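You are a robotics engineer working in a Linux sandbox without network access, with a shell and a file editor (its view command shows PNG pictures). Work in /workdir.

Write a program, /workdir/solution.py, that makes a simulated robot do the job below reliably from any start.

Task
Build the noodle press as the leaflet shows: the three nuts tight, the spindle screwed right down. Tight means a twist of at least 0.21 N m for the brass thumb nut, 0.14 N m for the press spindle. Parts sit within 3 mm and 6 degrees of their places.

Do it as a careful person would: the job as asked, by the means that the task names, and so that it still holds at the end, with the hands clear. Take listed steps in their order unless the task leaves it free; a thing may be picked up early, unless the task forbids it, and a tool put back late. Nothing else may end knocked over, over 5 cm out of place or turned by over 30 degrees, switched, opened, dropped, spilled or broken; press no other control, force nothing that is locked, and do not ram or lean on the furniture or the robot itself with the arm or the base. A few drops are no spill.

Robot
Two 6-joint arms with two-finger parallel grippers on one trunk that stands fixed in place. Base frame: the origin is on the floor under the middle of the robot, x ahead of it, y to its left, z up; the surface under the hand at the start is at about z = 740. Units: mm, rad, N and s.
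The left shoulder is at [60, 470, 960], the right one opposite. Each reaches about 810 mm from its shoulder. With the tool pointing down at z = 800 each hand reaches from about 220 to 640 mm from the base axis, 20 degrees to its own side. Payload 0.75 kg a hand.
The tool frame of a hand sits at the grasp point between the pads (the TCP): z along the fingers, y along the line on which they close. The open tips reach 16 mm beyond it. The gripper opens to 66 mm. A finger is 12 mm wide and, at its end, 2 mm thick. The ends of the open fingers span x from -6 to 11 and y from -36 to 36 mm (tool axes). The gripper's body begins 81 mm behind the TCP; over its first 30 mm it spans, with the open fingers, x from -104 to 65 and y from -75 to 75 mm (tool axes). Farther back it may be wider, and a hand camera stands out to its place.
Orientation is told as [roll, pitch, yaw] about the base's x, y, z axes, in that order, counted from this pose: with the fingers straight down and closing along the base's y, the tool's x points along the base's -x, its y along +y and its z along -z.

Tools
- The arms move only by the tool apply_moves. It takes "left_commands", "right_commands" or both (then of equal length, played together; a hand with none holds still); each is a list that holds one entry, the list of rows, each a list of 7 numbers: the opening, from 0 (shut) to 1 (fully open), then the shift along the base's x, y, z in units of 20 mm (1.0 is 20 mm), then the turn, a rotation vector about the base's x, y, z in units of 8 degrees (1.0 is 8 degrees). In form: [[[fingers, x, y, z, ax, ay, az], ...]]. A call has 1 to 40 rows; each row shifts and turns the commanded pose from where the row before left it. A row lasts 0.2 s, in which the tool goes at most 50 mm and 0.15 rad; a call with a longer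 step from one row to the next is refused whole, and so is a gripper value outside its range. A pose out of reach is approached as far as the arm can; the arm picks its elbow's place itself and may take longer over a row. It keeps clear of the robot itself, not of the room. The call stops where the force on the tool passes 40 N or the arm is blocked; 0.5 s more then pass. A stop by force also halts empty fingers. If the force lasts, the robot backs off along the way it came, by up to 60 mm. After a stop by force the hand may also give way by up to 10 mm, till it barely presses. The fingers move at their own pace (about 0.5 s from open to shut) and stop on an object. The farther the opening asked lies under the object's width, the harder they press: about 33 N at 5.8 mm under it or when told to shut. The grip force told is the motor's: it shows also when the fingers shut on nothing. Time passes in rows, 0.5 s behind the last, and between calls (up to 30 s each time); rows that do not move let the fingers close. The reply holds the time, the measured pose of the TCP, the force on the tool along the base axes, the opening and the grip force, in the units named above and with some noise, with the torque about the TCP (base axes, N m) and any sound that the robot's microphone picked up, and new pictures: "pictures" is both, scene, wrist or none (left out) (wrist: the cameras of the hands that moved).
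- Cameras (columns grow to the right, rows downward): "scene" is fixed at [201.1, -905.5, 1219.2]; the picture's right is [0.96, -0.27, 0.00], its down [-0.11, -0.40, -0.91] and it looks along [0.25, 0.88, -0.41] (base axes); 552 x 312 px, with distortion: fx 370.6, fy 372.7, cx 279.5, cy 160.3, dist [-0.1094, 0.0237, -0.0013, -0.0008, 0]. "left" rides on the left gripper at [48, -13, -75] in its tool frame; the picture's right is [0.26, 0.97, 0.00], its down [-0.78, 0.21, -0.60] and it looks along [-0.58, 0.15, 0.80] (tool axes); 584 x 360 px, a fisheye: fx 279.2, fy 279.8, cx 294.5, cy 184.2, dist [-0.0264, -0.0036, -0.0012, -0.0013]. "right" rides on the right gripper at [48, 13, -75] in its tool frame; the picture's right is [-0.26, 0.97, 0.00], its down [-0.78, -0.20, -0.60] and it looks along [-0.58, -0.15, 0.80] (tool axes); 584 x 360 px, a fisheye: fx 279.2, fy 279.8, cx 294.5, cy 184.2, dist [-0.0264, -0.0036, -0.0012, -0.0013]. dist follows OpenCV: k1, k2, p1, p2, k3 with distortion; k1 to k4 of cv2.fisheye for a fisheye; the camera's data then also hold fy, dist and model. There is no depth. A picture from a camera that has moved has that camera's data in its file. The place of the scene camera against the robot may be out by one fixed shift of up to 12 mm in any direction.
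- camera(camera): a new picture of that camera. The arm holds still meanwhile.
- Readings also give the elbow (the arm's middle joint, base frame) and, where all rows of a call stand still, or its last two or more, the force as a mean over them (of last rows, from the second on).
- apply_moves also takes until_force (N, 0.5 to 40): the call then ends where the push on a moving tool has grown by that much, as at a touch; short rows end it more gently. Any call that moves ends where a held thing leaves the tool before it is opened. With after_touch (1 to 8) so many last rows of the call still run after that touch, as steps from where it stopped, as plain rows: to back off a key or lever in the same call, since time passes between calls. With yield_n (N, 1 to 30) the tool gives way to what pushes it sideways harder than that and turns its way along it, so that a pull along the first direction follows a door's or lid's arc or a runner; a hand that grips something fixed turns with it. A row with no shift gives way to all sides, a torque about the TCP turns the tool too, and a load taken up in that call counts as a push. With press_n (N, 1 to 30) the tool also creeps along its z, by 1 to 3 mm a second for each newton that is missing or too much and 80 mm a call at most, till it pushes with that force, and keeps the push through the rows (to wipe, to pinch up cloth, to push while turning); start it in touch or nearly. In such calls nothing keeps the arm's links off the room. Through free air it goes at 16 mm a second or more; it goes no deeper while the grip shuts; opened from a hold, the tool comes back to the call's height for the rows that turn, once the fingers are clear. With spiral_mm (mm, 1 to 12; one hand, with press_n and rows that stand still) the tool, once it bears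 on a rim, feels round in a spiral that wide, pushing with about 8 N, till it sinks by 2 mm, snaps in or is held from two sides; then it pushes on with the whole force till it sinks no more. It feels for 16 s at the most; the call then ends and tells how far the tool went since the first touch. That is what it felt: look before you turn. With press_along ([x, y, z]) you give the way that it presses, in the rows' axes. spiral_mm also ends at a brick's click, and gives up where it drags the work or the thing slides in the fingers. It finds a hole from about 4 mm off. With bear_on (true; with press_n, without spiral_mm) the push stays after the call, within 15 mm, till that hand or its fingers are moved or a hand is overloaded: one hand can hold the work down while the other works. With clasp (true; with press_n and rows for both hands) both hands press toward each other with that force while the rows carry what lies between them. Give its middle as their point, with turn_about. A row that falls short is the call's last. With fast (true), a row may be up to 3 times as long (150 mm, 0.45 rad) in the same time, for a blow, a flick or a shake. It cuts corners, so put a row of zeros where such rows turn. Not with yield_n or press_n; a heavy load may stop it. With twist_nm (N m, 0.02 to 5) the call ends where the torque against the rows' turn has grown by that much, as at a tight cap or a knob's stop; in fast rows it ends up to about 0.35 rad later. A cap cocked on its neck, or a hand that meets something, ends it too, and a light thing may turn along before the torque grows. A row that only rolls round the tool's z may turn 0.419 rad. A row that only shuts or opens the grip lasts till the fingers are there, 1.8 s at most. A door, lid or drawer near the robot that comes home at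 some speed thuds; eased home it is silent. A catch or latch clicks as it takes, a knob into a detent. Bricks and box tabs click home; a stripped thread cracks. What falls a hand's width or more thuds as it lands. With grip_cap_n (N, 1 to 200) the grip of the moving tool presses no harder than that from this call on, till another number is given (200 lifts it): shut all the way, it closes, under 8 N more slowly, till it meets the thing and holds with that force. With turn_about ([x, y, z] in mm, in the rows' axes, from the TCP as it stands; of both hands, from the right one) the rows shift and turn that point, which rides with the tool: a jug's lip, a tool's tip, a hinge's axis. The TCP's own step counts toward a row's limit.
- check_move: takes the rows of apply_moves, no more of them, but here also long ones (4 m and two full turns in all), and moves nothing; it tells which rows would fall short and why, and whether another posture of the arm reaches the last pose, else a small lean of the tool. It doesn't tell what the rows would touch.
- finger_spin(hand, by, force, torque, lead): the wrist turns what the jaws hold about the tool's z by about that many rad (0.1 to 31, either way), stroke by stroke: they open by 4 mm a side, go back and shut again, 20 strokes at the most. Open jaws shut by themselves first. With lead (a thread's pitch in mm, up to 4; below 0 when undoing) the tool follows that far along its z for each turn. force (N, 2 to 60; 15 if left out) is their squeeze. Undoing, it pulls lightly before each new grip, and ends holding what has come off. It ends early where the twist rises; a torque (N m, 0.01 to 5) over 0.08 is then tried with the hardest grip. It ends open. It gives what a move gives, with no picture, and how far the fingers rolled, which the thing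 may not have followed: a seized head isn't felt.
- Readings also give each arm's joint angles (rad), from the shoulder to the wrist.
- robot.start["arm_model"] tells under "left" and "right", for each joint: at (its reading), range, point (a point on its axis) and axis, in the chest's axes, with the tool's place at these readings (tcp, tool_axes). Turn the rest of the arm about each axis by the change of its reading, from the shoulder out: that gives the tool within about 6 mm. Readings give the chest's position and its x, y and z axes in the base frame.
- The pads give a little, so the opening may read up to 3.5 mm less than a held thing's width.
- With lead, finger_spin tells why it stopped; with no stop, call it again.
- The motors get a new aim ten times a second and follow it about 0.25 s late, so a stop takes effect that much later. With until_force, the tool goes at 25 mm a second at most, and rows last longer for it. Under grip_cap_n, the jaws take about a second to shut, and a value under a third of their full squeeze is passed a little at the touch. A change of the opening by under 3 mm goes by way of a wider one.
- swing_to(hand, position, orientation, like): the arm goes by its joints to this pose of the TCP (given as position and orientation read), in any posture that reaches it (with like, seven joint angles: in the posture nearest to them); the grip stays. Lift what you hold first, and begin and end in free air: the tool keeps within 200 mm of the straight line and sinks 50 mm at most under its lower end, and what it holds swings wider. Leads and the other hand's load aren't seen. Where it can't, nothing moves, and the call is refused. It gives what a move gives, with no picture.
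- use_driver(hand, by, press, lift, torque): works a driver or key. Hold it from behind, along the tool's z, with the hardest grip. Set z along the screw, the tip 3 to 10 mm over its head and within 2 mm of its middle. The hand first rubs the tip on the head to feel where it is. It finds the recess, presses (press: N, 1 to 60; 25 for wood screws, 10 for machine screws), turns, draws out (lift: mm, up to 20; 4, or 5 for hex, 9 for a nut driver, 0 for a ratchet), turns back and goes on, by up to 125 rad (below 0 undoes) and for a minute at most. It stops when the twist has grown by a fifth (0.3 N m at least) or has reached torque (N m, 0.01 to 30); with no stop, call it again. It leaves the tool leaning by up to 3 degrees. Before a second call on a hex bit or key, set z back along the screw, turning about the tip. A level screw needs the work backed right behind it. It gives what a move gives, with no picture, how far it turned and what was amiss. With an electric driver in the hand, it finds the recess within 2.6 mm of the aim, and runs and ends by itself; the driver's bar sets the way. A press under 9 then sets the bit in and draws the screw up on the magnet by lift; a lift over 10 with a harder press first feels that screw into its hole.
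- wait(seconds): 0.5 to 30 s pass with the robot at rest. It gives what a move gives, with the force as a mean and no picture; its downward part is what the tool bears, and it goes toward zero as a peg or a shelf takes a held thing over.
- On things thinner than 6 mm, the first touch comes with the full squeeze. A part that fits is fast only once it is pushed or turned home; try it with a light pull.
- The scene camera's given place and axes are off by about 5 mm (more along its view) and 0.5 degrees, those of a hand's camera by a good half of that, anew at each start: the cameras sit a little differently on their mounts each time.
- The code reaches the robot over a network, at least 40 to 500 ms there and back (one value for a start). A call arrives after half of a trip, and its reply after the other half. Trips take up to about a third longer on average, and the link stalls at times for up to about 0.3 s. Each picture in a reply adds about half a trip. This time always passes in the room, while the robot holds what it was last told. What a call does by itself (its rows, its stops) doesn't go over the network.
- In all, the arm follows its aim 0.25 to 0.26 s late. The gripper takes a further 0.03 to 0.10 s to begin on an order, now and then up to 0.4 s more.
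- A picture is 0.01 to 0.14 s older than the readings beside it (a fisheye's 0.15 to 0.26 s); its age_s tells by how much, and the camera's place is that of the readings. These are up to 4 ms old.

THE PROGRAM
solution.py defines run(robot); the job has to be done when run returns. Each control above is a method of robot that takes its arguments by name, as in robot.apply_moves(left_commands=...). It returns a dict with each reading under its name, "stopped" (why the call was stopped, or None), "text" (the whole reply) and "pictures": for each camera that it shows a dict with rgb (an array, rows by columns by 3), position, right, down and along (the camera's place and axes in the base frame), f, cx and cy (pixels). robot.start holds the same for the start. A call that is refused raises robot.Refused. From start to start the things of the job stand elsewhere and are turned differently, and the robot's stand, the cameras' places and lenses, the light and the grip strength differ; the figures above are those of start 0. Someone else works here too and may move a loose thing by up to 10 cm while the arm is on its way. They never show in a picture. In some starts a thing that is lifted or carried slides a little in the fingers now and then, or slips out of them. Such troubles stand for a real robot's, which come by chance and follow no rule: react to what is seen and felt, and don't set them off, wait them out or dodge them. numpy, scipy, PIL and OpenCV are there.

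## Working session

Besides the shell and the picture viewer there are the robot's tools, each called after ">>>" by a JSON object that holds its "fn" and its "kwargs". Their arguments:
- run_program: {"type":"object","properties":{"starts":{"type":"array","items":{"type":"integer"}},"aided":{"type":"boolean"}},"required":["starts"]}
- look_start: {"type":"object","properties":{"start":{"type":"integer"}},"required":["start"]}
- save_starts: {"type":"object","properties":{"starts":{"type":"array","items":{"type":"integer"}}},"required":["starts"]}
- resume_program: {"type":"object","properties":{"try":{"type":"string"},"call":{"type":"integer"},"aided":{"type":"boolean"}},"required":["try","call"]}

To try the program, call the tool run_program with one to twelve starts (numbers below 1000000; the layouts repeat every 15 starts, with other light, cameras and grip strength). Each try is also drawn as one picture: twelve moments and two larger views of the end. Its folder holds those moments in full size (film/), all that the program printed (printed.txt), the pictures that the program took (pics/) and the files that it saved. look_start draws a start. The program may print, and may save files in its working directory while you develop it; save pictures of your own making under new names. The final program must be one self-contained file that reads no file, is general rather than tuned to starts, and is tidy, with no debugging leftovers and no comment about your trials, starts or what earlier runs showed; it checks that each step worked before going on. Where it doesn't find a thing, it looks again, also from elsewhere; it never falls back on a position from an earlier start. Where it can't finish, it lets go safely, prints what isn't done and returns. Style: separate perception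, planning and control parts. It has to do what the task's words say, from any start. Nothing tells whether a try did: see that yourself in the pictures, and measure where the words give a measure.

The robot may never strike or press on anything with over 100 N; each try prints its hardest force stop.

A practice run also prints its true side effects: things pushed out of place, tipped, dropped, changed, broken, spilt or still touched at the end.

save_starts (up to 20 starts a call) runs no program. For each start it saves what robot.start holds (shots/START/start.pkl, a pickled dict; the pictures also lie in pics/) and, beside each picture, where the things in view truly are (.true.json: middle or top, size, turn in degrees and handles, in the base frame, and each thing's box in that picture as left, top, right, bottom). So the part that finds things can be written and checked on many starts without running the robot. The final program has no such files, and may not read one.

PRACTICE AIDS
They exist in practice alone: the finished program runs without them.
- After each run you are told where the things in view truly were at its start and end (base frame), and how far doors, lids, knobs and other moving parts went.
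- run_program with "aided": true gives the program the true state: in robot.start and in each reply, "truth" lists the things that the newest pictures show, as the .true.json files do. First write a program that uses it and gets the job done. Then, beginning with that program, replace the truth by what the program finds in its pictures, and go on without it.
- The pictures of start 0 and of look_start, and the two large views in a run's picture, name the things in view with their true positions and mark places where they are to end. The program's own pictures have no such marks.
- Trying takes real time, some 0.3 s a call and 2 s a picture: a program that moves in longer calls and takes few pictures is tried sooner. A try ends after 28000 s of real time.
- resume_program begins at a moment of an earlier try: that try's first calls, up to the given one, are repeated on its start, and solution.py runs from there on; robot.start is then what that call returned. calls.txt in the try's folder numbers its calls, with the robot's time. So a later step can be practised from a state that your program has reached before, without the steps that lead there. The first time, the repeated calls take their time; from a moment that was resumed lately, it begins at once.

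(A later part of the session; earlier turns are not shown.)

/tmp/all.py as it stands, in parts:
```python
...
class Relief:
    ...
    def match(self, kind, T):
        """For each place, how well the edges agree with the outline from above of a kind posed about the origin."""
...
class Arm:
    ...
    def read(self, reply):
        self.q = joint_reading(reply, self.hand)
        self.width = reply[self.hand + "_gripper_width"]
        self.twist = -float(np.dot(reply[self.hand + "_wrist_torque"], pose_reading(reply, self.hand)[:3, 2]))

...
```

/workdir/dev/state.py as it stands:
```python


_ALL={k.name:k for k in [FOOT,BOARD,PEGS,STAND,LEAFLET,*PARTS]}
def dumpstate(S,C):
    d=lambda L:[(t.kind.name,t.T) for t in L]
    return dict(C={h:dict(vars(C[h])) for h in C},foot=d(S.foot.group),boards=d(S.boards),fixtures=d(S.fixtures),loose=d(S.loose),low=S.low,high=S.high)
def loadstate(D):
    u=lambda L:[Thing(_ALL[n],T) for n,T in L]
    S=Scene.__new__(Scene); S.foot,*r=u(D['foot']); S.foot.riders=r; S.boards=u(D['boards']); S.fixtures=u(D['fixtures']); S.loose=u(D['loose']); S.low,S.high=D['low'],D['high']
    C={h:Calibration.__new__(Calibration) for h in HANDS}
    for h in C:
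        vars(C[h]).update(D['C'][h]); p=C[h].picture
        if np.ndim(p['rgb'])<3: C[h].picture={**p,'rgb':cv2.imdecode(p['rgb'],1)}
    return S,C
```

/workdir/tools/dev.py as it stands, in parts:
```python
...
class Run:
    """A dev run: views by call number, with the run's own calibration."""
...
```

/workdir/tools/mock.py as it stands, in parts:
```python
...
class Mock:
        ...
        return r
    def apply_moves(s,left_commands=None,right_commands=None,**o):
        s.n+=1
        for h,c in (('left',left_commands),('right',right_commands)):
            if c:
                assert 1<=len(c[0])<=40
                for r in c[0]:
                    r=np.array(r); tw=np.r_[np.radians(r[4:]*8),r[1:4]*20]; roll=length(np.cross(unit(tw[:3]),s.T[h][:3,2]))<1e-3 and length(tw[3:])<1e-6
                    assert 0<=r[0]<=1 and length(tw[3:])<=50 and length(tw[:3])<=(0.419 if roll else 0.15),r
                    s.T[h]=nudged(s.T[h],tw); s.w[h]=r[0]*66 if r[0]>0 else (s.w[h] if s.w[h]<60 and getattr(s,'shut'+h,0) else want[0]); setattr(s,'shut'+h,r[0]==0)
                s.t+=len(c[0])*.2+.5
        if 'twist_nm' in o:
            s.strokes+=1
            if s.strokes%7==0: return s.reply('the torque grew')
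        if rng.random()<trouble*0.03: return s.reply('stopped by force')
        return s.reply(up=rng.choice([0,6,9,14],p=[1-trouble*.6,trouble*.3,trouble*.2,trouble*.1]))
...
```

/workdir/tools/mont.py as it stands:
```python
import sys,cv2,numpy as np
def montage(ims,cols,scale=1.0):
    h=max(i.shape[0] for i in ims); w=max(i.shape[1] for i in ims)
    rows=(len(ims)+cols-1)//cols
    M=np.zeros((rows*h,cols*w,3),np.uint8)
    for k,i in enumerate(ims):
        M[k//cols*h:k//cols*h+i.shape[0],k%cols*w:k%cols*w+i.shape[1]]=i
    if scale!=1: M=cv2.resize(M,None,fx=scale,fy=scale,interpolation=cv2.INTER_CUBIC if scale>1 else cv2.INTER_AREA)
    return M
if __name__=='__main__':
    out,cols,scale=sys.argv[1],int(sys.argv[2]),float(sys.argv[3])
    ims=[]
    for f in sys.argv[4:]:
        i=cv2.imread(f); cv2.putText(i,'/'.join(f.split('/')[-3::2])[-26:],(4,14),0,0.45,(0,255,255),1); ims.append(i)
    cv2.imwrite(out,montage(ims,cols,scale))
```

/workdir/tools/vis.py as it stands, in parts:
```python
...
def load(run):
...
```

```bash
cd /workdir; python tools/tr.py 021_start82 4 | cut -c1-300 | head -120
```

```text
42 124s DRAG right 2 (-96,-24,0) (399.6,-68.5)
337 876s CARRY left nut (452.8,176.5,757.5) t0.0 err(-1.2,-2.5,0.5) t0 lean 12>12 w28 to (386,8,883) drop 0
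352 918s entered
353 920s let go, miss (1.5,-3.2,8.7)(-0.9,-0.5,0) w27.4
356 924s track 0.69 foot (401.8,-60.2,814.9) t0.3 err(-4.2,-3.2,0.9) t0
356 924s seated 0.01 nut (385.5,8.2,892.1) t2.1 err(-27.5,-6.8,132.1) t0 gap (-0.4,-0.2,0.8)(-1.2,1.5,0)
356 924s !! SETBACK the nut does not sit in its place
423 1122s CARRY left nut (637.1,94,758) t0.0 err(-1.9,-4,1) t0 lean 36>36 w28 to (350,-108,884) drop 0
441 1200s entered
442 1202s let go, miss (0.1,-1.1,3.4)(-0.6,0,0.3) w27.8
445 1206s track 0.67 foot (402.3,-58.6,815.8) t0.2 err(-3.7,-1.6,1.8) t0
445 1206s seated 0.67 nut (352,-108.9,891.2) t0.2 err(-3,-2.9,0.2) t0 gap (0.4,-1.7,-1.1)(0,0.1,0)
445 1206s !! SETBACK no way to take the nut to its place
456 1264s CARRY left nut (410.8,12.1,759.9) t1.6 err(-2.2,-2.9,-0.1) t0 lean 36>36 w28 to (356,96,750) DOWN drop 0
459 1308s track 0.56 nut (408.4,12.1,759.8) t1.4 err(-4.6,-2.9,-0.2) t0
465 1324s close True w27.7 miss (1.6,0.1,1.3)(-0.1,0,0.3)
466 1328s stopped: stopped in row 13 (left hand): the arm was blocked ['0.06'] {}
466 1328s !! SETBACK the left arm was stopped in row 13 (left hand): the arm was blocked
483 1373s CARRY left nut (529.5,215.6,758) t0.0 err(-1.5,-2.4,1) t0 lean 36>36 w28 to (471,-80,884) drop 0
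486 1393s track 0.64 nut (528.6,216.8,756.5) t0.0 err(-2.4,-1.2,-0.5) t0
492 1407s close False w0.0 miss (-1.7,-0.2,17.6)(0.1,0.2,-0.2)
492 1407s let go, miss (-1.7,-0.2,17.6)(0.1,0.2,-0.2) w0.0
494 1411s !! SETBACK the fingers missed the nut
504 1434s CARRY left nut (529.7,215.2,758.5) t0.0 err(-1.3,-2.8,1.5) t0 lean 0>0 w28 to (356,96,750) DOWN drop 0
506 1451s track 0.49 nut (529.3,215.6,756.2) t0.0 err(-1.7,-2.4,-0.8) t0
512 1466s close False w0.0 miss (1.1,0.4,21.5)(0.4,-0.1,-0.2)
512 1466s let go, miss (1.1,0.4,21.5)(0.4,-0.1,-0.2) w0.0
514 1470s !! SETBACK the fingers missed the nut
563 1632s SCREW nut (385.8,6.4,891.5) t0.1 err(-3.2,-3.6,0.5) t0
596 1711s close False w0.0 miss (0,-1,14.5)(-0.3,-0.2,0)
596 1711s let go, miss (0,-1,14.5)(-0.3,-0.2,0) w0.0
599 1715s track 0.63 foot (401.2,-60.3,814.3) t0.2 err(-4.8,-3.3,0.3) t0
599 1715s screw 0.52 nut (384.8,9.5,888.7) t0.2 err(-4.2,-0.5,-2.3) t0 gap (-0.1,0.3,6.8)(0,0,0)
599 1715s !! SETBACK the nut does not go home
610 1743s SCREW nut (385.8,8.5,889.3) t0.0 err(-3.2,-1.5,-1.7) t0
643 1823s close False w0.0 miss (1,-0.9,26.6)(-0.4,-0.3,0)
643 1823s let go, miss (1,-0.9,26.6)(-0.4,-0.3,0) w0.0
646 1826s track 0.65 foot (401.3,-60.3,814) t0.3 err(-4.7,-3.3,0) t0
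646 1826s screw 0.52 nut (385,9.4,888.3) t0.2 err(-4,-0.6,-2.7) t0 gap (0.1,0,6.8)(0,0,0)
646 1826s !! SETBACK the nut does not go home
657 1855s SCREW nut (386.3,8.4,889.3) t0.1 err(-2.7,-1.6,-1.7) t0
690 1935s close False w0.0 miss (-0.8,0.6,20.7)(0,0.2,0)
690 1935s let go, miss (-0.8,0.6,20.7)(0,0.2,0) w0.0
693 1938s track 0.67 foot (401.2,-59.8,813.7) t0.6 err(-4.8,-2.8,-0.3) t0
693 1938s screw 0.61 nut (384.7,9.7,887.1) t0.4 err(-4.3,-0.3,-3.9) t0 gap (0,-0.8,6.4)(0.2,0,0)
693 1938s !! SETBACK the nut does not go home
704 1967s SCREW nut (386.4,7.8,888.9) t0.2 err(-2.6,-2.2,-2.1) t0
737 2046s close False w0.0 miss (-0.7,0.9,20.5)(-0.2,-0.2,0.1)
737 2046s let go, miss (-0.7,0.9,20.5)(-0.2,-0.2,0.1) w0.0
740 2050s track 0.67 foot (401.4,-60.3,813.8) t0.3 err(-4.6,-3.3,-0.2) t0
740 2050s screw 0.53 nut (385,9.3,888.6) t0.1 err(-4,-0.7,-2.4) t0 gap (-0.1,0,7.2)(0,0,0)
740 2050s !! SETBACK the nut does not go home
751 2079s SCREW nut (386.4,8.3,889.7) t0.1 err(-2.6,-1.7,-1.3) t0
784 2159s close False w0.0 miss (0.5,0.8,19.6)(-0.3,-0.1,0.4)
784 2159s let go, miss (0.5,0.8,19.6)(-0.3,-0.1,0.4) w0.0
787 2162s track 0.65 foot (401,-60.2,813.9) t0.3 err(-5,-3.2,-0.1) t0
787 2162s screw 0.52 nut (384.7,9.6,887.8) t0.2 err(-4.3,-0.4,-3.2) t0 gap (0,0.3,6.5)(0,0,0)
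787 2162s !! SETBACK the nut does not go home
798 2190s SCREW nut (386.3,8.3,889) t0.2 err(-2.7,-1.7,-2) t0
831 2270s close False w0.0 miss (0.8,-0.7,23.1)(-0.4,-0.1,0.2)
831 2270s let go, miss (0.8,-0.7,23.1)(-0.4,-0.1,0.2) w0.0
834 2274s track 0.62 foot (401,-60.6,814) t0.3 err(-5,-3.6,0) t0
834 2274s screw 0.56 nut (384.8,9.3,888.6) t0.2 err(-4.2,-0.7,-2.4) t0 gap (-0.3,0.2,7)(-0.1,0,0)
834 2274s !! SETBACK the nut does not go home
845 2302s SCREW nut (386.1,8.4,889.6) t0.2 err(-2.9,-1.6,-1.4) t0
878 2381s close False w0.0 miss (-0.2,-1.5,30.8)(-0.6,-0.2,0.1)
878 2381s let go, miss (-0.2,-1.5,30.8)(-0.6,-0.2,0.1) w0.0
881 2385s track 0.60 foot (401,-60.2,814) t0.3 err(-5,-3.2,0) t0
881 2385s screw 0.53 nut (384.7,9.7,887.9) t0.3 err(-4.3,-0.3,-3.1) t0 gap (0,-0.1,6.4)(0,0,0)
881 2385s !! SETBACK the nut does not go home
892 2413s SCREW nut (386.1,8.5,888.9) t0.1 err(-2.9,-1.5,-2.1) t0
925 2494s close False w0.0 miss (0.5,-1.1,22)(-0.6,-0.2,-0.1)
925 2494s let go, miss (0.5,-1.1,22)(-0.6,-0.2,-0.1) w0.0
928 2497s track 0.65 foot (400.9,-60.1,813.9) t0.4 err(-5.1,-3.1,-0.1) t0
928 2497s screw 0.56 nut (384.9,9.3,888.8) t0.3 err(-4.1,-0.7,-2.2) t0 gap (-0.2,0.6,7.5)(-0.1,0,0)
928 2497s !! SETBACK the nut does not go home
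939 2526s SCREW nut (386.2,8,890.1) t0.1 err(-2.8,-2,-0.9) t0
972 2606s close False w0.0 miss (-1.1,-1.1,25.7)(-0.9,-0.1,-0.2)
972 2606s let go, miss (-1.1,-1.1,25.7)(-0.9,-0.1,-0.2) w0.0
975 2610s track 0.62 foot (401,-60.1,814) t0.4 err(-5,-3.1,0) t0
975 2610s screw 0.57 nut (384.9,9.6,888) t0.3 err(-4.1,-0.4,-3) t0 gap (0,0,6.7)(0,0,0)
975 2610s !! SETBACK the nut does not go home
986 2638s SCREW nut (386.1,8.1,889.2) t0.2 err(-2.9,-1.9,-1.8) t0
1019 2719s close False w0.0 miss (-0.4,0.8,26)(-0.4,-0.1,0.3)
1019 2719s let go, miss (-0.4,0.8,26)(-0.4,-0.1,0.3) w0.0
1022 2722s track 0.60 foot (401.4,-60.4,813.9) t0.3 err(-4.6,-3.4,-0.1) t0
1022 2722s screw 0.58 nut (385,9.5,887.5) t0.2 err(-4,-0.5,-3.5) t0 gap (0.1,0,6.2)(0,0,0)
1022 2722s !! SETBACK the nut does not go home
1033 2751s SCREW nut (386.1,8.4,888.7) t0.2 err(-2.9,-1.6,-2.3) t0
1066 2830s close False w0.0 miss (-0.8,0.4,26.7)(-0.3,0.3,0.1)
1066 2830s let go, miss (-0.8,0.4,26.7)(-0.3,0.3,0.1) w0.0
1069 2834s track 0.58 foot (401.3,-60.5,814.6) t0.3 err(-4.7,-3.5,0.6) t0
1069 2834s screw 0.55 nut (385.1,9.4,888.5) t0.2 err(-3.9,-0.6,-2.5) t0 gap (0.1,0.2,6.5)(0,0.1,0)
1069 2834s !! SETBACK the nut does not go home
1083 2871s END cpu 687 rss 242
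```

```bash
cd /workdir; python tools/raw.py 021_start82 563-600 | cut -c1-260; cat tools/raw.py; cat dev/log.py
```

```text
563 cam
564 r 18 cmd [-142.4 -339.    81. ] [-30.4 -35.1  65.2] at [ 328.7 -418.6 1036. ] q [ 0.22 -0.28  1.95 -0.02  1.44  0.05] F [2.0, 1.0, 1.3] T [0.01, 0.04, -0.06] w 38.4 
565 l 29 cmd [  60.2 -422.9  -79.3] [-15.3  -4.4 111.6] at [386.    5.5 954.5] q [ 0.97  0.82  0.64 -0.04  1.61  2.83] F [3.0, -4.7, 1.4] T [0.04, 0.05, -0.02] w 48.0 
566 cam
567 l 10 cmd [-0.8  3.7 -2.7] [ 3.2  0.8 -5.6] at [386.5  11.  954. ] q [ 0.97  0.86  0.56 -0.05  1.7   2.73] F [-3.5, 5.6, -2.3] T [-0.03, 0.01, -0.04] w 48.0 
568 l 8 cmd [-1.5 -1.7 -0. ] [0.3 0.1 0.1] at [384.    8.8 956.5] q [ 0.97  0.87  0.53 -0.06  1.72  2.74] F [1.6, -2.5, 0.1] T [0.0, 0.08, -0.02] w 48.0 
569 l 8 cmd [ 1.1  0.6 -0. ] [0.2 0.  0.1] at [384.2   9.6 955.4] q [ 0.97  0.88  0.53 -0.06  1.72  2.74] F [-2.4, 3.5, -1.9] T [-0.02, 0.02, -0.01] w 48.0 
570 l 6 cmd [  1.7  -1.4 -32. ] [-0.  -0.  -0.2] at [384.7   7.9 915. ] q [ 0.97  0.87  0.67 -0.05  1.59  2.74] F [5.3, -8.4, 0.9] T [0.04, 0.09, -0.02] w 48.0 
571 l 8 cmd [0. 0. 0.] [ 0.  0. -0.] at [384.8   9.9 917.2] q [ 0.97  0.86  0.68 -0.06  1.6   2.74] F [-2.4, 1.5, -2.4] T [0.01, -0.06, 0.0] w 48.0 
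572 l 8 cmd [ 0.3 -0.5  0. ] [-0.4 -0.3 -0.1] at [386.1   8.4 918.3] q [ 0.97  0.86  0.68 -0.05  1.59  2.74] F [0.1, 0.5, -1.2] T [0.02, 0.04, 0.07] w 48.0 
573 l 8 cmd [-1.   0.9  0. ] [ 0.  -0.1 -0.1] at [385.3   8.7 916.1] q [ 0.97  0.86  0.7  -0.06  1.57  2.74] F [4.2, -6.6, 1.2] T [0.03, 0.01, 0.05] w 48.0 
574 l 1 cmd [0. 0. 0.] [0. 0. 0.] at [385.1   8.4 915.2] q [ 0.97  0.85  0.71 -0.06  1.56  2.74] F [4.8, -9.1, 1.4] T [0.02, 0.06, -0.02] w 0.0 
575 l 1 cmd [0. 0. 0.] [0. 0. 0.] at [384.9   9.3 917. ] q [ 0.97  0.85  0.71 -0.06  1.57  2.74] F [-0.6, 1.5, -1.2] T [-0.05, -0.03, 0.06] w 48.2 
576 l 6 cmd [ 0.5 -0.  28.9] [0.5 0.6 0.6] at [385.9   7.8 956.1] q [ 0.97  0.9   0.49 -0.06  1.74  2.74] F [-6.0, 6.5, -1.7] T [-0.04, -0.07, 0.0] w 48.2 
577 cam
578 l 9 cmd [-0.8  1.3  1.3] [-0.5 -0.3  2.9] at [386.7   7.6 952.4] q [ 0.97  0.89  0.51 -0.06  1.72  2.79] F [3.7, -4.8, 1.7] T [0.06, 0.02, 0.0] w 48.2 
579 l 8 cmd [-2.   2.4 -0. ] [0.2 0.1 0. ] at [384.5  11.  946.8] q [ 0.97  0.86  0.59 -0.06  1.68  2.79] F [5.4, -8.1, 1.9] T [0.03, 0.0, -0.05] w 48.2 
580 l 8 cmd [ 0.2 -0.9 -0. ] [-0.2 -0.1 -0. ] at [383.3  10.7 948.8] q [ 0.97  0.86  0.59 -0.06  1.69  2.79] F [-0.9, 1.4, -0.8] T [0.01, -0.03, -0.02] w 48.2 
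581 l 6 cmd [  2.1  -1.7 -32. ] [-0.1 -0.1 -0.5] at [383.5  10.5 915.3] q [ 0.97  0.86  0.7  -0.06  1.58  2.79] F [-1.2, 2.4, -1.5] T [0.0, -0.1, 0.06] w 48.2 
582 l 8 cmd [-0. -0.  0.] [ 0.  0. -0.] at [383.7  10.3 915.1] q [ 0.97  0.85  0.71 -0.06  1.57  2.79] F [-0.8, 1.0, -0.9] T [-0.02, -0.07, 0.0] w 48.2 
583 l 8 cmd [ 1.  -0.3  0. ] [-0.2 -0.2 -0. ] at [385.6   9.4 917.5] q [ 0.97  0.85  0.71 -0.06  1.57  2.79] F [0.6, -0.5, -0.6] T [0.02, -0.02, 0.02] w 48.2 
584 l 8 cmd [-0.9  0.7  0. ] [0.1 0.2 0. ] at [385.5  10.3 916. ] q [ 0.97  0.85  0.72 -0.06  1.56  2.79] F [2.0, -3.0, -0.5] T [0.03, 0.02, -0.01] w 48.2 
585 l 1 cmd [0. 0. 0.] [0. 0. 0.] at [384.9  11.1 916.4] q [ 0.97  0.85  0.71 -0.06  1.57  2.79] F [-0.4, 1.1, -2.8] T [-0.04, -0.08, -0.03] w 0.0 
586 l 1 cmd [0. 0. 0.] [0. 0. 0.] at [385.   10.6 919.2] q [ 0.97  0.85  0.7  -0.06  1.58  2.79] F [-1.5, 2.5, -1.4] T [0.0, -0.03, 0.0] w 48.0 
587 l 6 cmd [-0.4  0.  28.9] [0.3 0.2 0.3] at [386.    8.9 953.9] q [ 0.97  0.86  0.56 -0.06  1.7   2.79] F [-4.6, 7.7, -1.9] T [-0.07, -0.02, 0.0] w 48.0 
588 cam
589 l 9 cmd [-0.4  0.3  3.8] [ 0.2  0.  -3.8] at [386.2   9.1 950.9] q [ 0.97  0.89  0.53 -0.06  1.72  2.72] F [0.5, -0.2, -0.9] T [-0.03, -0.07, 0.0] w 48.0 
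590 l 8 cmd [-1.4  0.6  0. ] [ 0.  -0.1 -0.1] at [385.2  10.6 950.6] q [ 0.97  0.87  0.55 -0.06  1.71  2.73] F [-0.7, 0.7, -1.5] T [0.0, -0.05, -0.01] w 48.0 
591 l 8 cmd [-0.4 -1.   0. ] [-0.1 -0.2 -0.2] at [385.    9.8 951. ] q [ 0.97  0.87  0.55 -0.06  1.71  2.72] F [0.4, 0.2, -1.0] T [0.05, -0.02, 0.01] w 48.0 
592 l 6 cmd [  0.5  -1.2 -32. ] [-0.1 -0.  -0.2] at [384.4   9.1 915.3] q [ 0.97  0.86  0.7  -0.05  1.58  2.72] F [-2.2, 2.4, -1.4] T [-0.02, -0.05, -0.01] w 48.0 
593 l 8 cmd [-0. -0. -0.] [ 0.  0. -0.] at [384.    9.4 917.3] q [ 0.97  0.86  0.7  -0.05  1.58  2.72] F [-0.5, 0.5, -0.9] T [0.01, 0.01, -0.02] w 48.0 
594 l 8 cmd [ 0.8  0.2 -0. ] [-0.1 -0.2  0.1] at [384.4   9.1 915.7] q [ 0.97  0.85  0.71 -0.06  1.57  2.73] F [1.5, -2.1, -0.8] T [0.0, 0.02, -0.04] w 48.0 
595 l 8 cmd [ 0.4  0.6 -0. ] [ 0.1 -0.  -0.3] at [383.7  10.2 916.7] q [ 0.97  0.85  0.71 -0.06  1.57  2.72] F [-0.6, 1.2, -0.7] T [0.01, 0.01, 0.0] w 48.0 
596 l 1 cmd [0. 0. 0.] [0. 0. 0.] at [384.8   8.6 915.9] q [ 0.97  0.85  0.72 -0.06  1.56  2.72] F [5.9, -8.5, -0.3] T [0.02, 0.03, -0.01] w 0.0 
597 l 1 cmd [0. 0. 0.] [0. 0. 0.] at [384.8   8.7 916.1] q [ 0.97  0.85  0.72 -0.06  1.56  2.72] F [1.4, -2.0, -1.4] T [-0.08, -0.04, 0.0] w 48.0 
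598 l 6 cmd [-1.5 -0.3 28.9] [0.2 0.4 0.5] at [384.3   8.9 955.1] q [ 0.97  0.85  0.57 -0.06  1.69  2.73] F [-4.9, 7.3, -1.2] T [-0.01, -0.05, -0.05] w 48.0 
599 cam
600 l 1 cmd [0. 0. 0.] [0. 0. 0.] at [384.3   8.9 955.5] q [ 0.97  0.87  0.55 -0.06  1.71  2.72] F [-4.8, 7.3, -2.9] T [-0.06, -0.04, -0.01] w 57.9 

exec(open('/workdir/tools/dev.py').read())
R=Run(sys.argv[1]); 
for rng in sys.argv[2:]:
  lo,hi=map(int,rng.split('-')); S,C=R.state(lo)
  for n in range(lo,hi+1):
    name,k,r=R.L[n-R.first]
    if name=='camera':
        print(n,'cam'); continue
    for h in HANDS:
        if h+'_commands' in k:
            rows=np.array(k[h+'_commands'][0]); q=joint_reading(r,h); T=C[h].tool(q)
            print(n,h[0],len(rows),'cmd',(rows[:,1:4].sum(0)*20).round(1),(rows[:,4:].sum(0)*8).round(1),'at',T[:3,3].round(1),'q',q.round(3),'F',r[h+'_contact_force'],'T',r[h+'_wrist_torque'],'w',r[h+'_gripper_width'],'STOP'*bool(r['stopped']))
  print()


import pickle as _pickle, time as _time, traceback as _tb
class _Logged:
    """Development wrapper: records all calls, pictures as PNG."""
    def __init__(s, robot):
        s.r = robot; s.start = robot.start; s.Refused = robot.Refused; s.f = open("log.pk", "wb"); s.n = 0; s.t = 0; s.truth = None
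        s.put("start", {}, robot.start)
    def put(s, name, k, r):
        r = dict(r)
        if r.get("pictures"):
            r["pictures"] = {h: {**p, "rgb": cv2.imencode(".png", np.asarray(p["rgb"]))[1]} for h, p in r["pictures"].items()}
            s.truth = r.get("truth")
        s.t = r.get("time_s", s.t)
        _pickle.dump((name, k, r), s.f); s.f.flush()
    def __getattr__(s, name):
        def call(**k):
            r = getattr(s.r, name)(**k); s.n += 1; s.put(name, k, r); return r
        return call
```

```bash
cd /workdir; cat > /tmp/a.py <<'E'
exec(open('/workdir/tools/dev.py').read())
R=Run('021_start82')
for n in (465,466,467,469,470,471,473,489,490):
    name,k,r=R.L[n-R.first]
    print(n,r['text'][:900].replace('\n',' | '));print()
name,k,r=R.L[466-R.first]
rows=np.array(k['left_commands'][0]); print((rows[:,1:4].cumsum(0)*20).round(1)); print((rows[:,4:].cumsum(0)*8).round(1))
E
python /tmp/a.py; grep -h "stopped" runs/0[12]*/trace.txt | sed 's/^[0-9]* [0-9]*s //' | sed 's/row [0-9]*/row N/; s/[0-9.]\+ N/X N/g; s/\[.*//' | sort | uniq -c | sort -rn | head -20
```

```text
465 time_s: 1324.1 | left_position: [412.4, 15.1, 766.3] | left_orientation: [-0.037, -0.59, -2.21] | left_contact_force: [2.5, -2.4, 0.5] | left_mean force: [3.67, -2.68, 0.9] | left_wrist_torque: [0.12, 0.03, -0.07] | left_gripper_width: 27.7 | left_grasp_force: 33.1 | left_joint angles: [0.717, 1.052, 0.0, 0.948, 0.637, 1.21, -1.758] | left_elbow: [278.8, 278.9, 1057.0] | right_position: [335.6, -415.1, 1032.1] | right_orientation: [0.0, -0.042, 0.155] | right_contact_force: [0.9, 0.9, 0.2] | right_mean force: [1.52, 0.7, 0.09] | right_wrist_torque: [-0.03, -0.01, 0.06] | right_gripper_width: 65.9 | right_grasp_force: 0.1 | right_joint angles: [0.197, -0.279, 0.0, 1.962, -0.002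, 1.417, 0.042] | right_elbow: [34.9, -474.8, 1265.1] | left joints allow a turn about the tool's z of: [1.222, -4.712] | chest position: [-0.3, -0.0, 959.9] | chest axes: [[1.0, 0.0, 0.0], [0.0, 1.0, 0.0], [0.0, 0.0, 1.0]]

466 time_s: 1328.3 | left_position: [410.5, 26.8, 842.3] | left_orientation: [-0.156, -0.546, -2.122] | left_contact_force: [0.3, -0.5, 0.6] | left_wrist_torque: [0.01, 0.06, 0.04] | left_gripper_width: 27.4 | left_grasp_force: 32.7 | left_joint angles: [0.712, 0.949, 0.0, 0.874, 0.565, 1.426, -1.567] | left_elbow: [271.0, 288.1, 1086.1] | right_position: [334.9, -415.4, 1032.1] | right_orientation: [0.0, -0.038, 0.155] | right_contact_force: [-1.3, -0.4, -0.3] | right_wrist_torque: [0.01, -0.04, -0.02] | right_gripper_width: 65.9 | right_grasp_force: 0.1 | right_joint angles: [0.197, -0.279, 0.0, 1.962, -0.002, 1.422, 0.042] | right_elbow: [34.9, -474.8, 1265.1] | left joints allow a turn about the tool's z of: [1.396, -4.538] | chest position: [-0.3, -0.0, 959.9] | chest axes: [[1.0, 0.0, 0.0], [0.0, 1.0, 0.0], [0.0, 0.0, 1.0]] | stops so far: 1 | stopped in row 13 (left hand): the arm was blocked; the commanded pose is now the me

467 time_s: 1332.8 | left_position: [527.2, 219.5, 789.3] | left_orientation: [-0.064, -0.567, -2.005] | left_contact_force: [-0.2, 0.0, -2.1] | left_wrist_torque: [-0.04, 0.06, 0.01] | left_gripper_width: 27.4 | left_grasp_force: 32.8 | left_joint angles: [0.293, 0.942, 0.0, 1.08, 0.567, 1.326, -1.93] | left_elbow: [326.1, 389.9, 1087.9] | right_position: [335.0, -415.4, 1032.2] | right_orientation: [0.0, -0.038, 0.155] | right_contact_force: [-0.5, -0.3, -0.4] | right_wrist_torque: [-0.02, -0.06, -0.02] | right_gripper_width: 65.9 | right_grasp_force: 0.0 | right_joint angles: [0.197, -0.279, 0.0, 1.962, -0.002, 1.422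, 0.042] | right_elbow: [34.9, -474.8, 1265.1] | left joints allow a turn about the tool's z of: [1.047, -4.887] | chest position: [-0.3, -0.0, 959.9] | chest axes: [[1.0, 0.0, 0.0], [0.0, 1.0, 0.0], [0.0, 0.0, 1.0]] | stops so far: 1

469 time_s: 1338.3 | left_position: [528.9, 222.2, 776.7] | left_orientation: [-0.197, -1.094, -1.89] | left_contact_force: [-1.2, 1.1, -0.5] | left_wrist_torque: [0.01, -0.03, -0.04] | left_gripper_width: 27.4 | left_grasp_force: 33.2 | left_joint angles: [0.168, 1.227, 0.0, 0.824, 0.986, 1.651, -2.065] | left_elbow: [358.0, 418.8, 1004.9] | right_position: [335.0, -415.3, 1032.3] | right_orientation: [0.0, -0.038, 0.155] | right_contact_force: [-1.0, 0.3, -0.5] | right_wrist_torque: [0.0, -0.02, -0.02] | right_gripper_width: 65.9 | right_grasp_force: 0.0 | right_joint angles: [0.197, -0.279, 0.0, 1.96, -0.002, 1.422, 0.042] | right_elbow: [34.9, -474.8, 1265.1] | left joints allow a turn about the tool's z of: [0.873, -5.061] | chest position: [-0.3, -0.0, 959.9] | chest axes: [[1.0, 0.0, 0.0], [0.0, 1.0, 0.0], [0.0, 0.0, 1.0]] | stops so far: 1

470 time_s: 1339.4 | left_position: [529.2, 221.9, 776.3] | left_orientation: [-0.197, -1.094, -1.888] | left_contact_force: [-1.6, -0.2, 1.4] | left_wrist_torque: [0.06, -0.06, 0.02] | left_gripper_width: 27.4 | left_grasp_force: 33.2 | left_joint angles: [0.168, 1.227, 0.0, 0.824, 0.988, 1.649, -2.065] | left_elbow: [358.0, 418.8, 1004.9] | left hand out of reach, approached as far as the arm can: row 1 (row 1: joint 2 at its end (1 is at the shoulder); short by 7.0 mm and 0.017 rad) | right_position: [335.0, -415.3, 1032.3] | right_orientation: [0.0, -0.038, 0.155] | right_contact_force: [-0.4, -0.7, 0.6] | right_wrist_torque: [0.01, -0.02, -0.04] | right_gripper_width: 65.9 | right_grasp_force: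 0.0 | right_joint angles: [0.197, -0.279, 0.0, 1.96, -0.002, 1.422, 0.042] | right_elbow: [34.9, -474.8, 1265.1] | left joints allow a turn about the tool's z of: [0.873, -5.061] | chest position: [-0.3, -0.0, 959.9] | chest axes: [[1.0

471 time_s: 1340.5 | left_position: [528.7, 221.7, 775.8] | left_orientation: [-0.201, -1.096, -1.883] | left_contact_force: [0.8, 0.9, 0.6] | left_wrist_torque: [0.03, 0.12, -0.03] | left_gripper_width: 27.4 | left_grasp_force: 32.9 | left_joint angles: [0.168, 1.229, 0.0, 0.826, 0.988, 1.649, -2.065] | left_elbow: [358.0, 418.8, 1004.9] | left hand out of reach, approached as far as the arm can: row 1 (row 1: joint 2 at its end (1 is at the shoulder); short by 10.0 mm and 0.017 rad) | right_position: [335.1, -415.3, 1032.3] | right_orientation: [0.0, -0.038, 0.155] | right_contact_force: [0.2, -0.3, -1.0] | right_wrist_torque: [-0.02, 0.01, 0.01] | right_gripper_width: 65.9 | right_grasp_force: 0.1 | right_joint angles: [0.197, -0.279, 0.0, 1.96, -0.002, 1.422, 0.042] | right_elbow: [34.9, -474.8, 1265.1] | left joints allow a turn about the tool's z of: [0.873, -5.061] | chest position: [-0.3, -0.0, 959.9] | chest axes: [[1.0, 

473 time_s: 1344.0 | left_position: [523.1, 221.8, 800.0] | left_orientation: [-0.246, -1.105, -1.843] | left_contact_force: [7.0, -0.9, -2.6] | left_mean force: [7.61, -1.07, -3.59] | left_wrist_torque: [0.03, -0.05, -0.01] | left_gripper_width: 41.3 | left_grasp_force: 0.1 | left_joint angles: [0.169, 1.157, 0.0, 0.894, 0.997, 1.665, -2.046] | left_elbow: [354.0, 419.8, 1026.0] | right_position: [335.1, -415.3, 1032.3] | right_orientation: [0.0, -0.038, 0.155] | right_contact_force: [-0.6, 0.0, 0.2] | right_mean force: [-0.52, 0.42, -0.15] | right_wrist_torque: [-0.03, -0.02, -0.03] | right_gripper_width: 65.9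 | right_grasp_force: 0.0 | right_joint angles: [0.197, -0.279, 0.0, 1.96, -0.002, 1.422, 0.042] | right_elbow: [34.9, -474.8, 1265.1] | left joints allow a turn about the tool's z of: [0.873, -5.061] | chest position: [-0.3, -0.0, 959.9] | chest axes: [[1.0, 0.0, 0.0], [0.0, 1.0, 0.0], [0.0, 0.0, 1.0]] | stops so far: 1

489 time_s: 1401.4 | left_position: [533.3, 223.1, 777.5] | left_orientation: [0.047, 0.567, 1.234] | left_contact_force: [-2.9, 1.4, 1.5] | left_mean force: [-2.68, 0.81, 1.33] | left_wrist_torque: [0.05, 0.05, 0.0] | left_gripper_width: 49.9 | left_grasp_force: 0.0 | left_joint angles: [0.281, 0.932, 0.0, 1.145, 0.604, 1.223, 1.243] | left_elbow: [325.9, 393.8, 1091.1] | right_position: [335.2, -415.2, 1032.2] | right_orientation: [0.0, -0.038, 0.155] | right_contact_force: [-0.2, -0.4, 1.3] | right_mean force: [0.07, -0.02, -0.09] | right_wrist_torque: [-0.04, -0.01, 0.03] | right_gripper_width: 65.9 | right_grasp_force: 0.1 | right_joint angles: [0.197, -0.278, 0.0, 1.96, -0.002, 1.422, 0.042] | right_elbow: [34.9, -474.8, 1265.1] | left joints allow a turn about the tool's z of: [4.189, -1.745] | chest position: [-0.3, -0.0, 959.9] | chest axes: [[1.0, 0.0, 0.0], [0.0, 1.0, 0.0], [0.0, 0.0, 1.0]] | stops so far: 1

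490 time_s: 1403.9 | left_position: [530.7, 222.7, 774.9] | left_orientation: [0.061, 0.569, 1.243] | left_contact_force: [0.3, 0.4, 0.2] | left_wrist_torque: [-0.01, 0.02, -0.03] | left_gripper_width: 49.9 | left_grasp_force: 0.1 | left_joint angles: [0.281, 0.935, 0.0, 1.15, 0.606, 1.225, 1.246] | left_elbow: [326.1, 392.9, 1090.0] | right_position: [335.2, -415.2, 1032.2] | right_orientation: [0.0, -0.038, 0.155] | right_contact_force: [-0.2, -0.2, -0.5] | right_wrist_torque: [0.0, -0.02, -0.02] | right_gripper_width: 65.9 | right_grasp_force: 0.0 | right_joint angles: [0.197, -0.278, 0.0, 1.96, -0.002, 1.422, 0.042] | right_elbow: [34.9, -474.8, 1265.1] | left joints allow a turn about the tool's z of: [4.189, -1.745] | chest position: [-0.3, -0.0, 959.9] | chest axes: [[1.0, 0.0, 0.0], [0.0, 1.0, 0.0], [0.0, 0.0, 1.0]] | stops so far: 1

[[  0.5   1.   10.4]
 [  0.4   1.2  19. ]
 [  0.2   1.5  29.9]
 [  1.6   0.3  45.2]
 [  3.   -0.8  62.2]
 [  2.6  -0.4  77.5]
 [  2.2   0.1  93.2]
 [  1.9   0.5 108.6]
 [  1.5   0.9 123. ]
 [  1.2   1.2 135.9]
 [  0.9   1.5 146.9]
 [  0.7   1.7 155.5]
 [  0.4   1.7 161.6]
 [  0.4   1.6 186.6]
 [ -0.8   3.  211.5]
 [ -5.7  19.8 190.3]
 [-19.9  45.6 165.2]
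 [-37.6  72.5 143.3]
 [-49.7  88.9 131.5]
 [-51.5  85.8 102.2]
 [-50.7  84.7  68. ]
 [-51.4  85.5  33.8]
 [-52.7  86.9  13.3]
 [-51.   78.9  14.1]
 [-48.2  90.6  25.3]
 [-50.6  80.4  15.6]
 [-48.5  89.1  24. ]
 [-50.2  81.8  17. ]
 [-48.8  87.6  22.6]
 [-49.5  84.7  19.8]
 [-49.5  84.7  19.8]]
[[  0.2   0.    0.3]
 [  0.2   0.    0.3]
 [  0.3   0.    0.4]
 [ -0.   -0.4   0.4]
 [ -0.4  -0.8   0.5]
 [ -0.3  -0.8   0.6]
 [ -0.3  -0.8   0.7]
 [ -0.3  -0.8   0.9]
 [ -0.3  -0.8   1. ]
 [ -0.3  -0.8   1.1]
 [ -0.3  -0.9   1.2]
 [ -0.3  -0.8   1.2]
 [ -0.3  -0.8   1.3]
 [ -0.4  -0.8   1.6]
 [ -0.4  -0.8   1.8]
 [  0.9  -0.8  -2.1]
 [  2.   -0.8  -8.5]
 [  2.8  -0.3 -14.5]
 [  3.    0.2 -18. ]
 [  3.4   1.4 -18.3]
 [  3.3   1.5 -18.6]
 [  3.3   1.5 -18.8]
 [  3.4   1.5 -18.9]
 [  3.1   1.  -18.6]
 [  2.9   0.6 -19. ]
 [  3.1   0.9 -18.6]
 [  2.9   0.6 -19. ]
 [  3.    0.9 -18.7]
 [  2.9   0.7 -18.9]
 [  3.    0.8 -18.8]
 [  3.    0.8 -18.8]]
      1 1381 3276.6    stopped: stopped in row N (left hand): the torque grew by the amount asked; the commanded pose is now the measured one 
      1 1300 3193.5    stopped: stopped in row N (right hand): the torque grew by the amount asked; the commanded pose is now the measured one 
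      1 1286 3067.7    stopped: stopped in row N (right hand): the torque grew by the amount asked; the commanded pose is now the measured one 
      1 1232 2940.5    stopped: stopped in row N (left hand): the torque grew by the amount asked; the commanded pose is now the measured one 
      1 1216 3011.6    stopped: stopped in row N (right hand): the torque grew by the amount asked; the commanded pose is now the measured one 
      1 1196 2965.6 !! SETBACK the right arm was stopped in row N (right hand): the held thing left the tool; the commanded pose is now the measured one
      1 1196 2965.6    stopped: stopped in row N (right hand): the held thing left the tool; the commanded pose is now the measured one 
      1 1178 2810.9    stopped: stopped in row N (left hand): the torque grew by the amount asked; the commanded pose is now the measured one 
      1 1175 2928.9    stopped: stopped in row N (right hand): the torque grew by the amount asked; the commanded pose is now the measured one 
      1 1139 2827.3    stopped: stopped in row N (right hand): the torque grew by the amount asked; the commanded pose is now the measured one 
      1 1119 2805.1    stopped: stopped in row N (right hand): the torque grew by the amount asked; the commanded pose is now the measured one 
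      1 1073 2691.1    stopped: stopped in row N (left hand): the torque grew by the amount asked; the commanded pose is now the measured one 
      1 1059 2656.5    stopped: stopped in row N (right hand): the torque grew by the amount asked; the commanded pose is now the measured one 
      1 1003 2535.7    stopped: stopped in row N (right hand): the torque grew by the amount asked; the commanded pose is now the measured one 
      1  977 2115.7    stopped: stopped in row N (right hand): the torque grew by the amount asked; the commanded pose is now the measured one 
      1  949 2423.1    stopped: stopped in row N (right hand): the torque grew by the amount asked; the commanded pose is now the measured one 
      1  928 2390.6    stopped: stopped in row N (right hand): the torque grew by the amount asked; the commanded pose is now the measured one 
      1  927 2370.9 !! SETBACK the right arm was stopped in row N (right hand): the held thing left the tool; the commanded pose is now the measured one
      1  927 2370.9    stopped: stopped in row N (right hand): the held thing left the tool; the commanded pose is now the measured one 
      1  917 2194.2    stopped: stopped in row N (right hand): the torque grew by the amount asked; the commanded pose is now the measured one 
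```

```bash
cd /workdir; cat src/10_geometry.py; cat > /tmp/a.py <<'E'
import pickle,glob,re
for d in sorted(glob.glob('runs/0[12][0-9]_*/log.pk')):
    f=open(d,'rb');n=0;out=[]
    while True:
        try: name,k,r=pickle.load(f)
        except Exception: break
        t=r.get('text','')
        for line in t.split('\n'):
            if not re.match(r'(time_s|left_|right_|chest|stops so far|left joints allow|right joints allow|stopped in row)',line) and name!='camera' and name!='start' and line.strip():
                out.append((n,line[:170]))
        n+=1
    print(d,n,len(out))
    for o in out[:6]: print('   ',o)
E
python /tmp/a.py
```

```text
# ======================================================================================
# Geometry: poses are 4 x 4 matrices, twists are (rotation vector, shift); mm and rad
# ======================================================================================

X, Y, Z = np.eye(3)
TURN = 2 * np.pi


def unit(v):
    v = np.asarray(v, float)
    return v / (np.linalg.norm(v, axis=-1, keepdims=True) + 1e-12)


def length(v):
    return np.linalg.norm(v, axis=-1)


def heading(v):
    return math.atan2(v[1], v[0])


def wrapped(angle, period=TURN):
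    return (angle + period / 2) % period - period / 2


def rot_x(a):
    c, s = math.cos(a), math.sin(a)
    return np.array([[1, 0, 0], [0, c, -s], [0, s, c]])


def rot_y(a):
    c, s = math.cos(a), math.sin(a)
    return np.array([[c, 0, s], [0, 1, 0], [-s, 0, c]])


def rot_z(a):
    c, s = math.cos(a), math.sin(a)
    return np.array([[c, -s, 0], [s, c, 0], [0, 0, 1]])


def rotation(vector):
    return cv2.Rodrigues(np.array(vector, float))[0]


def rotation_vector(R):
    return Rotation.from_matrix(R).as_rotvec()


def swing(a, b):
    """The shortest rotation that takes direction a to direction b."""
    axis = np.cross(a, b)
    angle = math.atan2(length(axis), np.dot(a, b))
    return rotation(angle * unit(axis if length(axis) > 1e-9 else np.cross(a, [0.6, 0.8, 0.1])))


def pose(R=np.eye(3), p=(0, 0, 0)):
    T = np.eye(4)
    T[:3, :3], T[:3, 3] = R, p
    return T


def inverse(T):
    return pose(T[:3, :3].T, -T[:3, 3] @ T[:3, :3])


def carried(T, points):
    return points @ T[:3, :3].T + T[:3, 3]


def shifted(T, shift):
    return pose(T[:3, :3], T[:3, 3] + shift)


def nudged(T, twist):
    """T turned about its own origin and shifted, both along the outer axes."""
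    return pose(rotation(twist[:3]) @ T[:3, :3], T[:3, 3] + twist[3:])


def twist_between(A, B):
    """The twist for which nudged(A, twist) is B."""
    return np.r_[rotation_vector(B[:3, :3] @ A[:3, :3].T), B[:3, 3] - A[:3, 3]]


def tilt_of(T):
    return math.acos(min(1.0, max(-1.0, T[2, 2])))


def circle(count, phase=0.5):
    a = (np.arange(count) + phase) * TURN / count
    return np.stack([np.cos(a), np.sin(a), 0 * a], 1)


def grid(*axes):
    return np.stack(np.meshgrid(*axes, indexing="ij"), -1).reshape(-1, len(axes)).astype(float)


def span(reach, step):
    """Steps to either side of zero."""
    count = int(reach / step + 1e-6)
    return np.arange(-count, count + 1) * step


# ======================================================================================
# The robot: arm kinematics and the shape of a hand
# ======================================================================================

HANDS = ("left", "right")
SIDE = {"left": 1, "right": -1}
SHOULDER = {hand: np.array([60.0, 470.0 * SIDE[hand], 960.0]) for hand in HANDS}
UPPER_ARM, ELBOW_BEND = math.hypot(300, 60), math.atan2(60, 300)
FOREARM, HAND_LENGTH = 300.0, 199.7
WORKING_RANGE = np.array([[-2.0, -1.6, 0.56, -2.8, 0.28, -2.8], [2.0, 1.18, 2.9, 2.8, 2.0, 2.8]])
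ROLL_LIMIT = 2.9
TOOL_DOWN = np.diag([-1.0, 1.0, -1.0])
FULL_OPENING = 66.0


def forward(hand, q):
    """Elbow, wrist and tool pose at the joint angles q."""
    s = -SIDE[hand]
    waist = rot_z(s * q[0])
    elbow = SHOULDER[hand] + waist @ rot_y(q[1] + ELBOW_BEND)[:, 2] * UPPER_ARM
    fore = waist @ rot_y(q[1] + q[2])
    wrist = elbow + fore[:, 2] * FOREARM
    R = fore @ rot_z(s * q[3]) @ rot_y(q[4]) @ rot_z(s * q[5])
    return elbow, wrist, pose(R, wrist + R[:, 2] * HAND_LENGTH)


def backward(hand, T):
    """Joint angles for a tool pose with the elbow up, or None if it lies out of reach."""
    s = -SIDE[hand]
    w = T[:3, 3] - T[:3, 2] * HAND_LENGTH - SHOULDER[hand]
    d = math.sqrt(w @ w)
    if not 50 < d < UPPER_ARM + FOREARM - 0.01:
        return None
    q0, slope = heading(w), math.atan2(math.hypot(w[0], w[1]), w[2])
    q1 = slope - math.acos((UPPER_ARM ** 2 + d * d - FOREARM ** 2) / (2 * UPPER_ARM * d)) - ELBOW_BEND
    q2 = slope + math.acos((FOREARM ** 2 + d * d - UPPER_ARM ** 2) / (2 * FOREARM * d)) - q1
    M = (rot_z(q0) @ rot_y(q1 + q2)).T @ T[:3, :3]
    return np.array([s * q0, q1, q2, s * heading(M[:, 2]), tilt_of(M), s * math.atan2(M[2, 1], -M[2, 0])])


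def outward(hand, p, lean=0.0, roll=0.0):
    """Tool pose at p with the fingers leaning away from the shoulder."""
    return pose(rot_z(heading(p - SHOULDER[hand])) @ rot_y(np.pi - lean) @ rot_z(roll), p)


def pose_reading(reply, hand):
    R = Rotation.from_euler("xyz", reply[hand + "_orientation"]).as_matrix() @ TOOL_DOWN
    return pose(R, reply[hand + "_position"])


def joint_reading(reply, hand):
    """The coarsely read joint angles, sharpened by the finer reading of the tool's pose."""
    q, weight = np.delete(np.array(reply[hand + "_joint angles"], float), 2), np.repeat([1 / 0.001, 1 / 0.2], 3)
    here = forward(hand, q)[2]
    J = np.stack([twist_between(here, forward(hand, q + d)[2]) for d in np.eye(6) * 1e-4], 1) * weight[:, None] / 1e-4
    return q + np.linalg.solve(J.T @ J + np.eye(6) / 0.003 ** 2, J.T @ (twist_between(here, pose_reading(reply, hand)) * weight))


def camera_pose(picture):
    u, _, vt = np.linalg.svd(np.array([picture["right"], picture["down"], picture["along"]], float).T)
    return pose(u @ vt, picture["position"])


class Calibration:
    """What lies between an arm's readings and the true places of its tool and camera.

    The values are six joint offsets, a shift of the shoulder and a twist of the camera on its mount.
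    """

    def __init__(self, hand, start):
        self.hand, self.picture = hand, start["pictures"][hand]
        self.values, self.expected = np.zeros(15), np.zeros(15)
        self.spread = np.r_[np.radians([1.2, 0.4, 0.4, 3, 2.2, 3]), 7, 5, 4, np.radians([0.3] * 3), 2.5, 2.5, 2.5]
        self.told_mount = inverse(pose_reading(start, hand)) @ camera_pose(self.picture)

    def tool(self, q, values=None):
        values = self.values if values is None else values
        return shifted(forward(self.hand, q + values[:6])[2], values[6:9])

    def joints(self, T):
        q = backward(self.hand, shifted(T, -self.values[6:9]))
        return None if q is None else q - self.values[:6]

    def mount(self, values=None):
        return nudged(self.told_mount, (self.values if values is None else values)[9:])

    def camera_slopes(self, q):
        """How the camera's pose changes with each of the values."""
        here = self.tool(q) @ self.mount()
        moved = [self.values + step for step in np.diag(self.spread * 0.01)]
        return np.stack([twist_between(here, self.tool(q, v) @ self.mount(v)) for v in moved], 1) / (self.spread * 0.01)


FINGER_TIP, PAD_MIDDLE = 16.0, 3.0
FINGER_CORNERS = {"toe": (8.33, 0.43, 16.38), "heel": (-1.37, -0.1, 14.44), "back": (-27.66, 7.23, -58), "knee": (19.83, 27.61, -43)}
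FINGER_EDGES = [("toe", "heel", 0.25, 0.75, 3), ("heel", "back", 0.04, 0.75, 24), ("toe", "knee", 0.06, 0.6, 20)]
FINGER_PIECES = [
    np.array([*FINGER_CORNERS.values(), (19.8, 5.5, -43), (-26, 30, -58), (23, 5.5, -58), (23, 30, -58)]),
    np.array([(19 + 8.5 * c, t, -49 + 8.5 * s) for c, s, _ in circle(8) for t in (5.5, 29)]),
    grid([-30, 23], [8, 35], [-85, -58]),
]
HAND_PIECES = [grid(*sides) for sides in (
    ([-38, 28], [-80, 80], [-105, -73]), ([35, 62], [-24, 24], [-98, -74]), ([-118, -75], [-26, 26], [-145, -98]),
    ([-75, -40], [-15, 15], [-140, -118]), ([-40, 20], [-35, 35], [-170, -100]), ([-45, 45], [-45, 45], [-245, -170]))]


def on_fingers(points, width):
    """Points given as (x, distance from the pad, z) on either finger, in the tool's frame."""
    return [(points + [0, width / 2, 0]) * [1, side, 1] for side in (1, -1)]
runs/013_start30/log.pk 25 0
runs/013_start31/log.pk 25 0
runs/013_start32/log.pk 25 0
runs/013_start33/log.pk 25 0
runs/013_start34/log.pk 25 0
runs/013_start35/log.pk 25 0
runs/013_start36/log.pk 25 0
runs/013_start37/log.pk 25 0
runs/013_start38/log.pk 25 0
runs/013_start39/log.pk 25 0
runs/013_start40/log.pk 25 0
runs/013_start41/log.pk 25 0
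runs/014_start42/log.pk 25 0
runs/014_start43/log.pk 25 0
runs/014_start44/log.pk 25 0
runs/015_start47/log.pk 546 0
runs/015_start51/log.pk 841 0
runs/015_start54/log.pk 466 0
runs/015_start55/log.pk 815 1
    (664, 'heard: thud')
runs/016_start51/log.pk 1 0
runs/017_start51/log.pk 359 0
runs/018_start51/log.pk 225 0
runs/019_start60/log.pk 1404 0
runs/019_start61/log.pk 479 0
runs/019_start62/log.pk 540 0
runs/019_start63/log.pk 468 0
runs/019_start64/log.pk 226 1
    (224, 'left hand out of reach, approached as far as the arm can: row 11 (row 11: the arm is stretched; short by 4.0 mm and 0.0 rad)')
runs/019_start65/log.pk 1159 0
runs/019_start67/log.pk 199 0
runs/019_start68/log.pk 1220 2
    (837, 'heard: thud')
    (838, 'heard: thud, thud')
runs/019_start69/log.pk 465 0
runs/019_start70/log.pk 1319 0
runs/019_start73/log.pk 854 0
runs/019_start74/log.pk 1161 0
runs/020_start77/log.pk 312 0
runs/021_start75/log.pk 792 0
runs/021_start76/log.pk 893 15
    (164, 'left hand out of reach, approached as far as the arm can: row 28 (row 28: joint 5 at its end (1 is at the shoulder); short by 7.0 mm and 0.035 rad)')
    (170, 'heard: thud')
    (174, 'left hand out of reach, approached as far as the arm can: row 1 (row 1: joint 5 at its end (1 is at the shoulder); short by 19.0 mm and 0.0 rad)')
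    (175, 'left hand out of reach, approached as far as the arm can: row 1 (row 1: joint 5 at its end (1 is at the shoulder); short by 24.0 mm and 0.0 rad)')
    (181, 'left hand out of reach, approached as far as the arm can: row 6 (row 6: joint 6 at its end (1 is at the shoulder); short by 15.0 mm and 0.122 rad)')
    (183, 'left hand out of reach, approached as far as the arm can: row 23 (row 23: joint 5 at its end (1 is at the shoulder); short by 7.0 mm and 0.07 rad)')
runs/021_start79/log.pk 952 0
runs/021_start80/log.pk 736 0
runs/021_start81/log.pk 834 0
runs/021_start82/log.pk 1084 2
    (470, 'left hand out of reach, approached as far as the arm can: row 1 (row 1: joint 2 at its end (1 is at the shoulder); short by 7.0 mm and 0.017 rad)')
    (471, 'left hand out of reach, approached as far as the arm can: row 1 (row 1: joint 2 at its end (1 is at the shoulder); short by 10.0 mm and 0.017 rad)')
runs/021_start83/log.pk 869 0
runs/021_start84/log.pk 704 0
runs/021_start86/log.pk 649 0
runs/021_start87/log.pk 995 0
runs/021_start88/log.pk 751 0
runs/021_start92/log.pk 808 0
```

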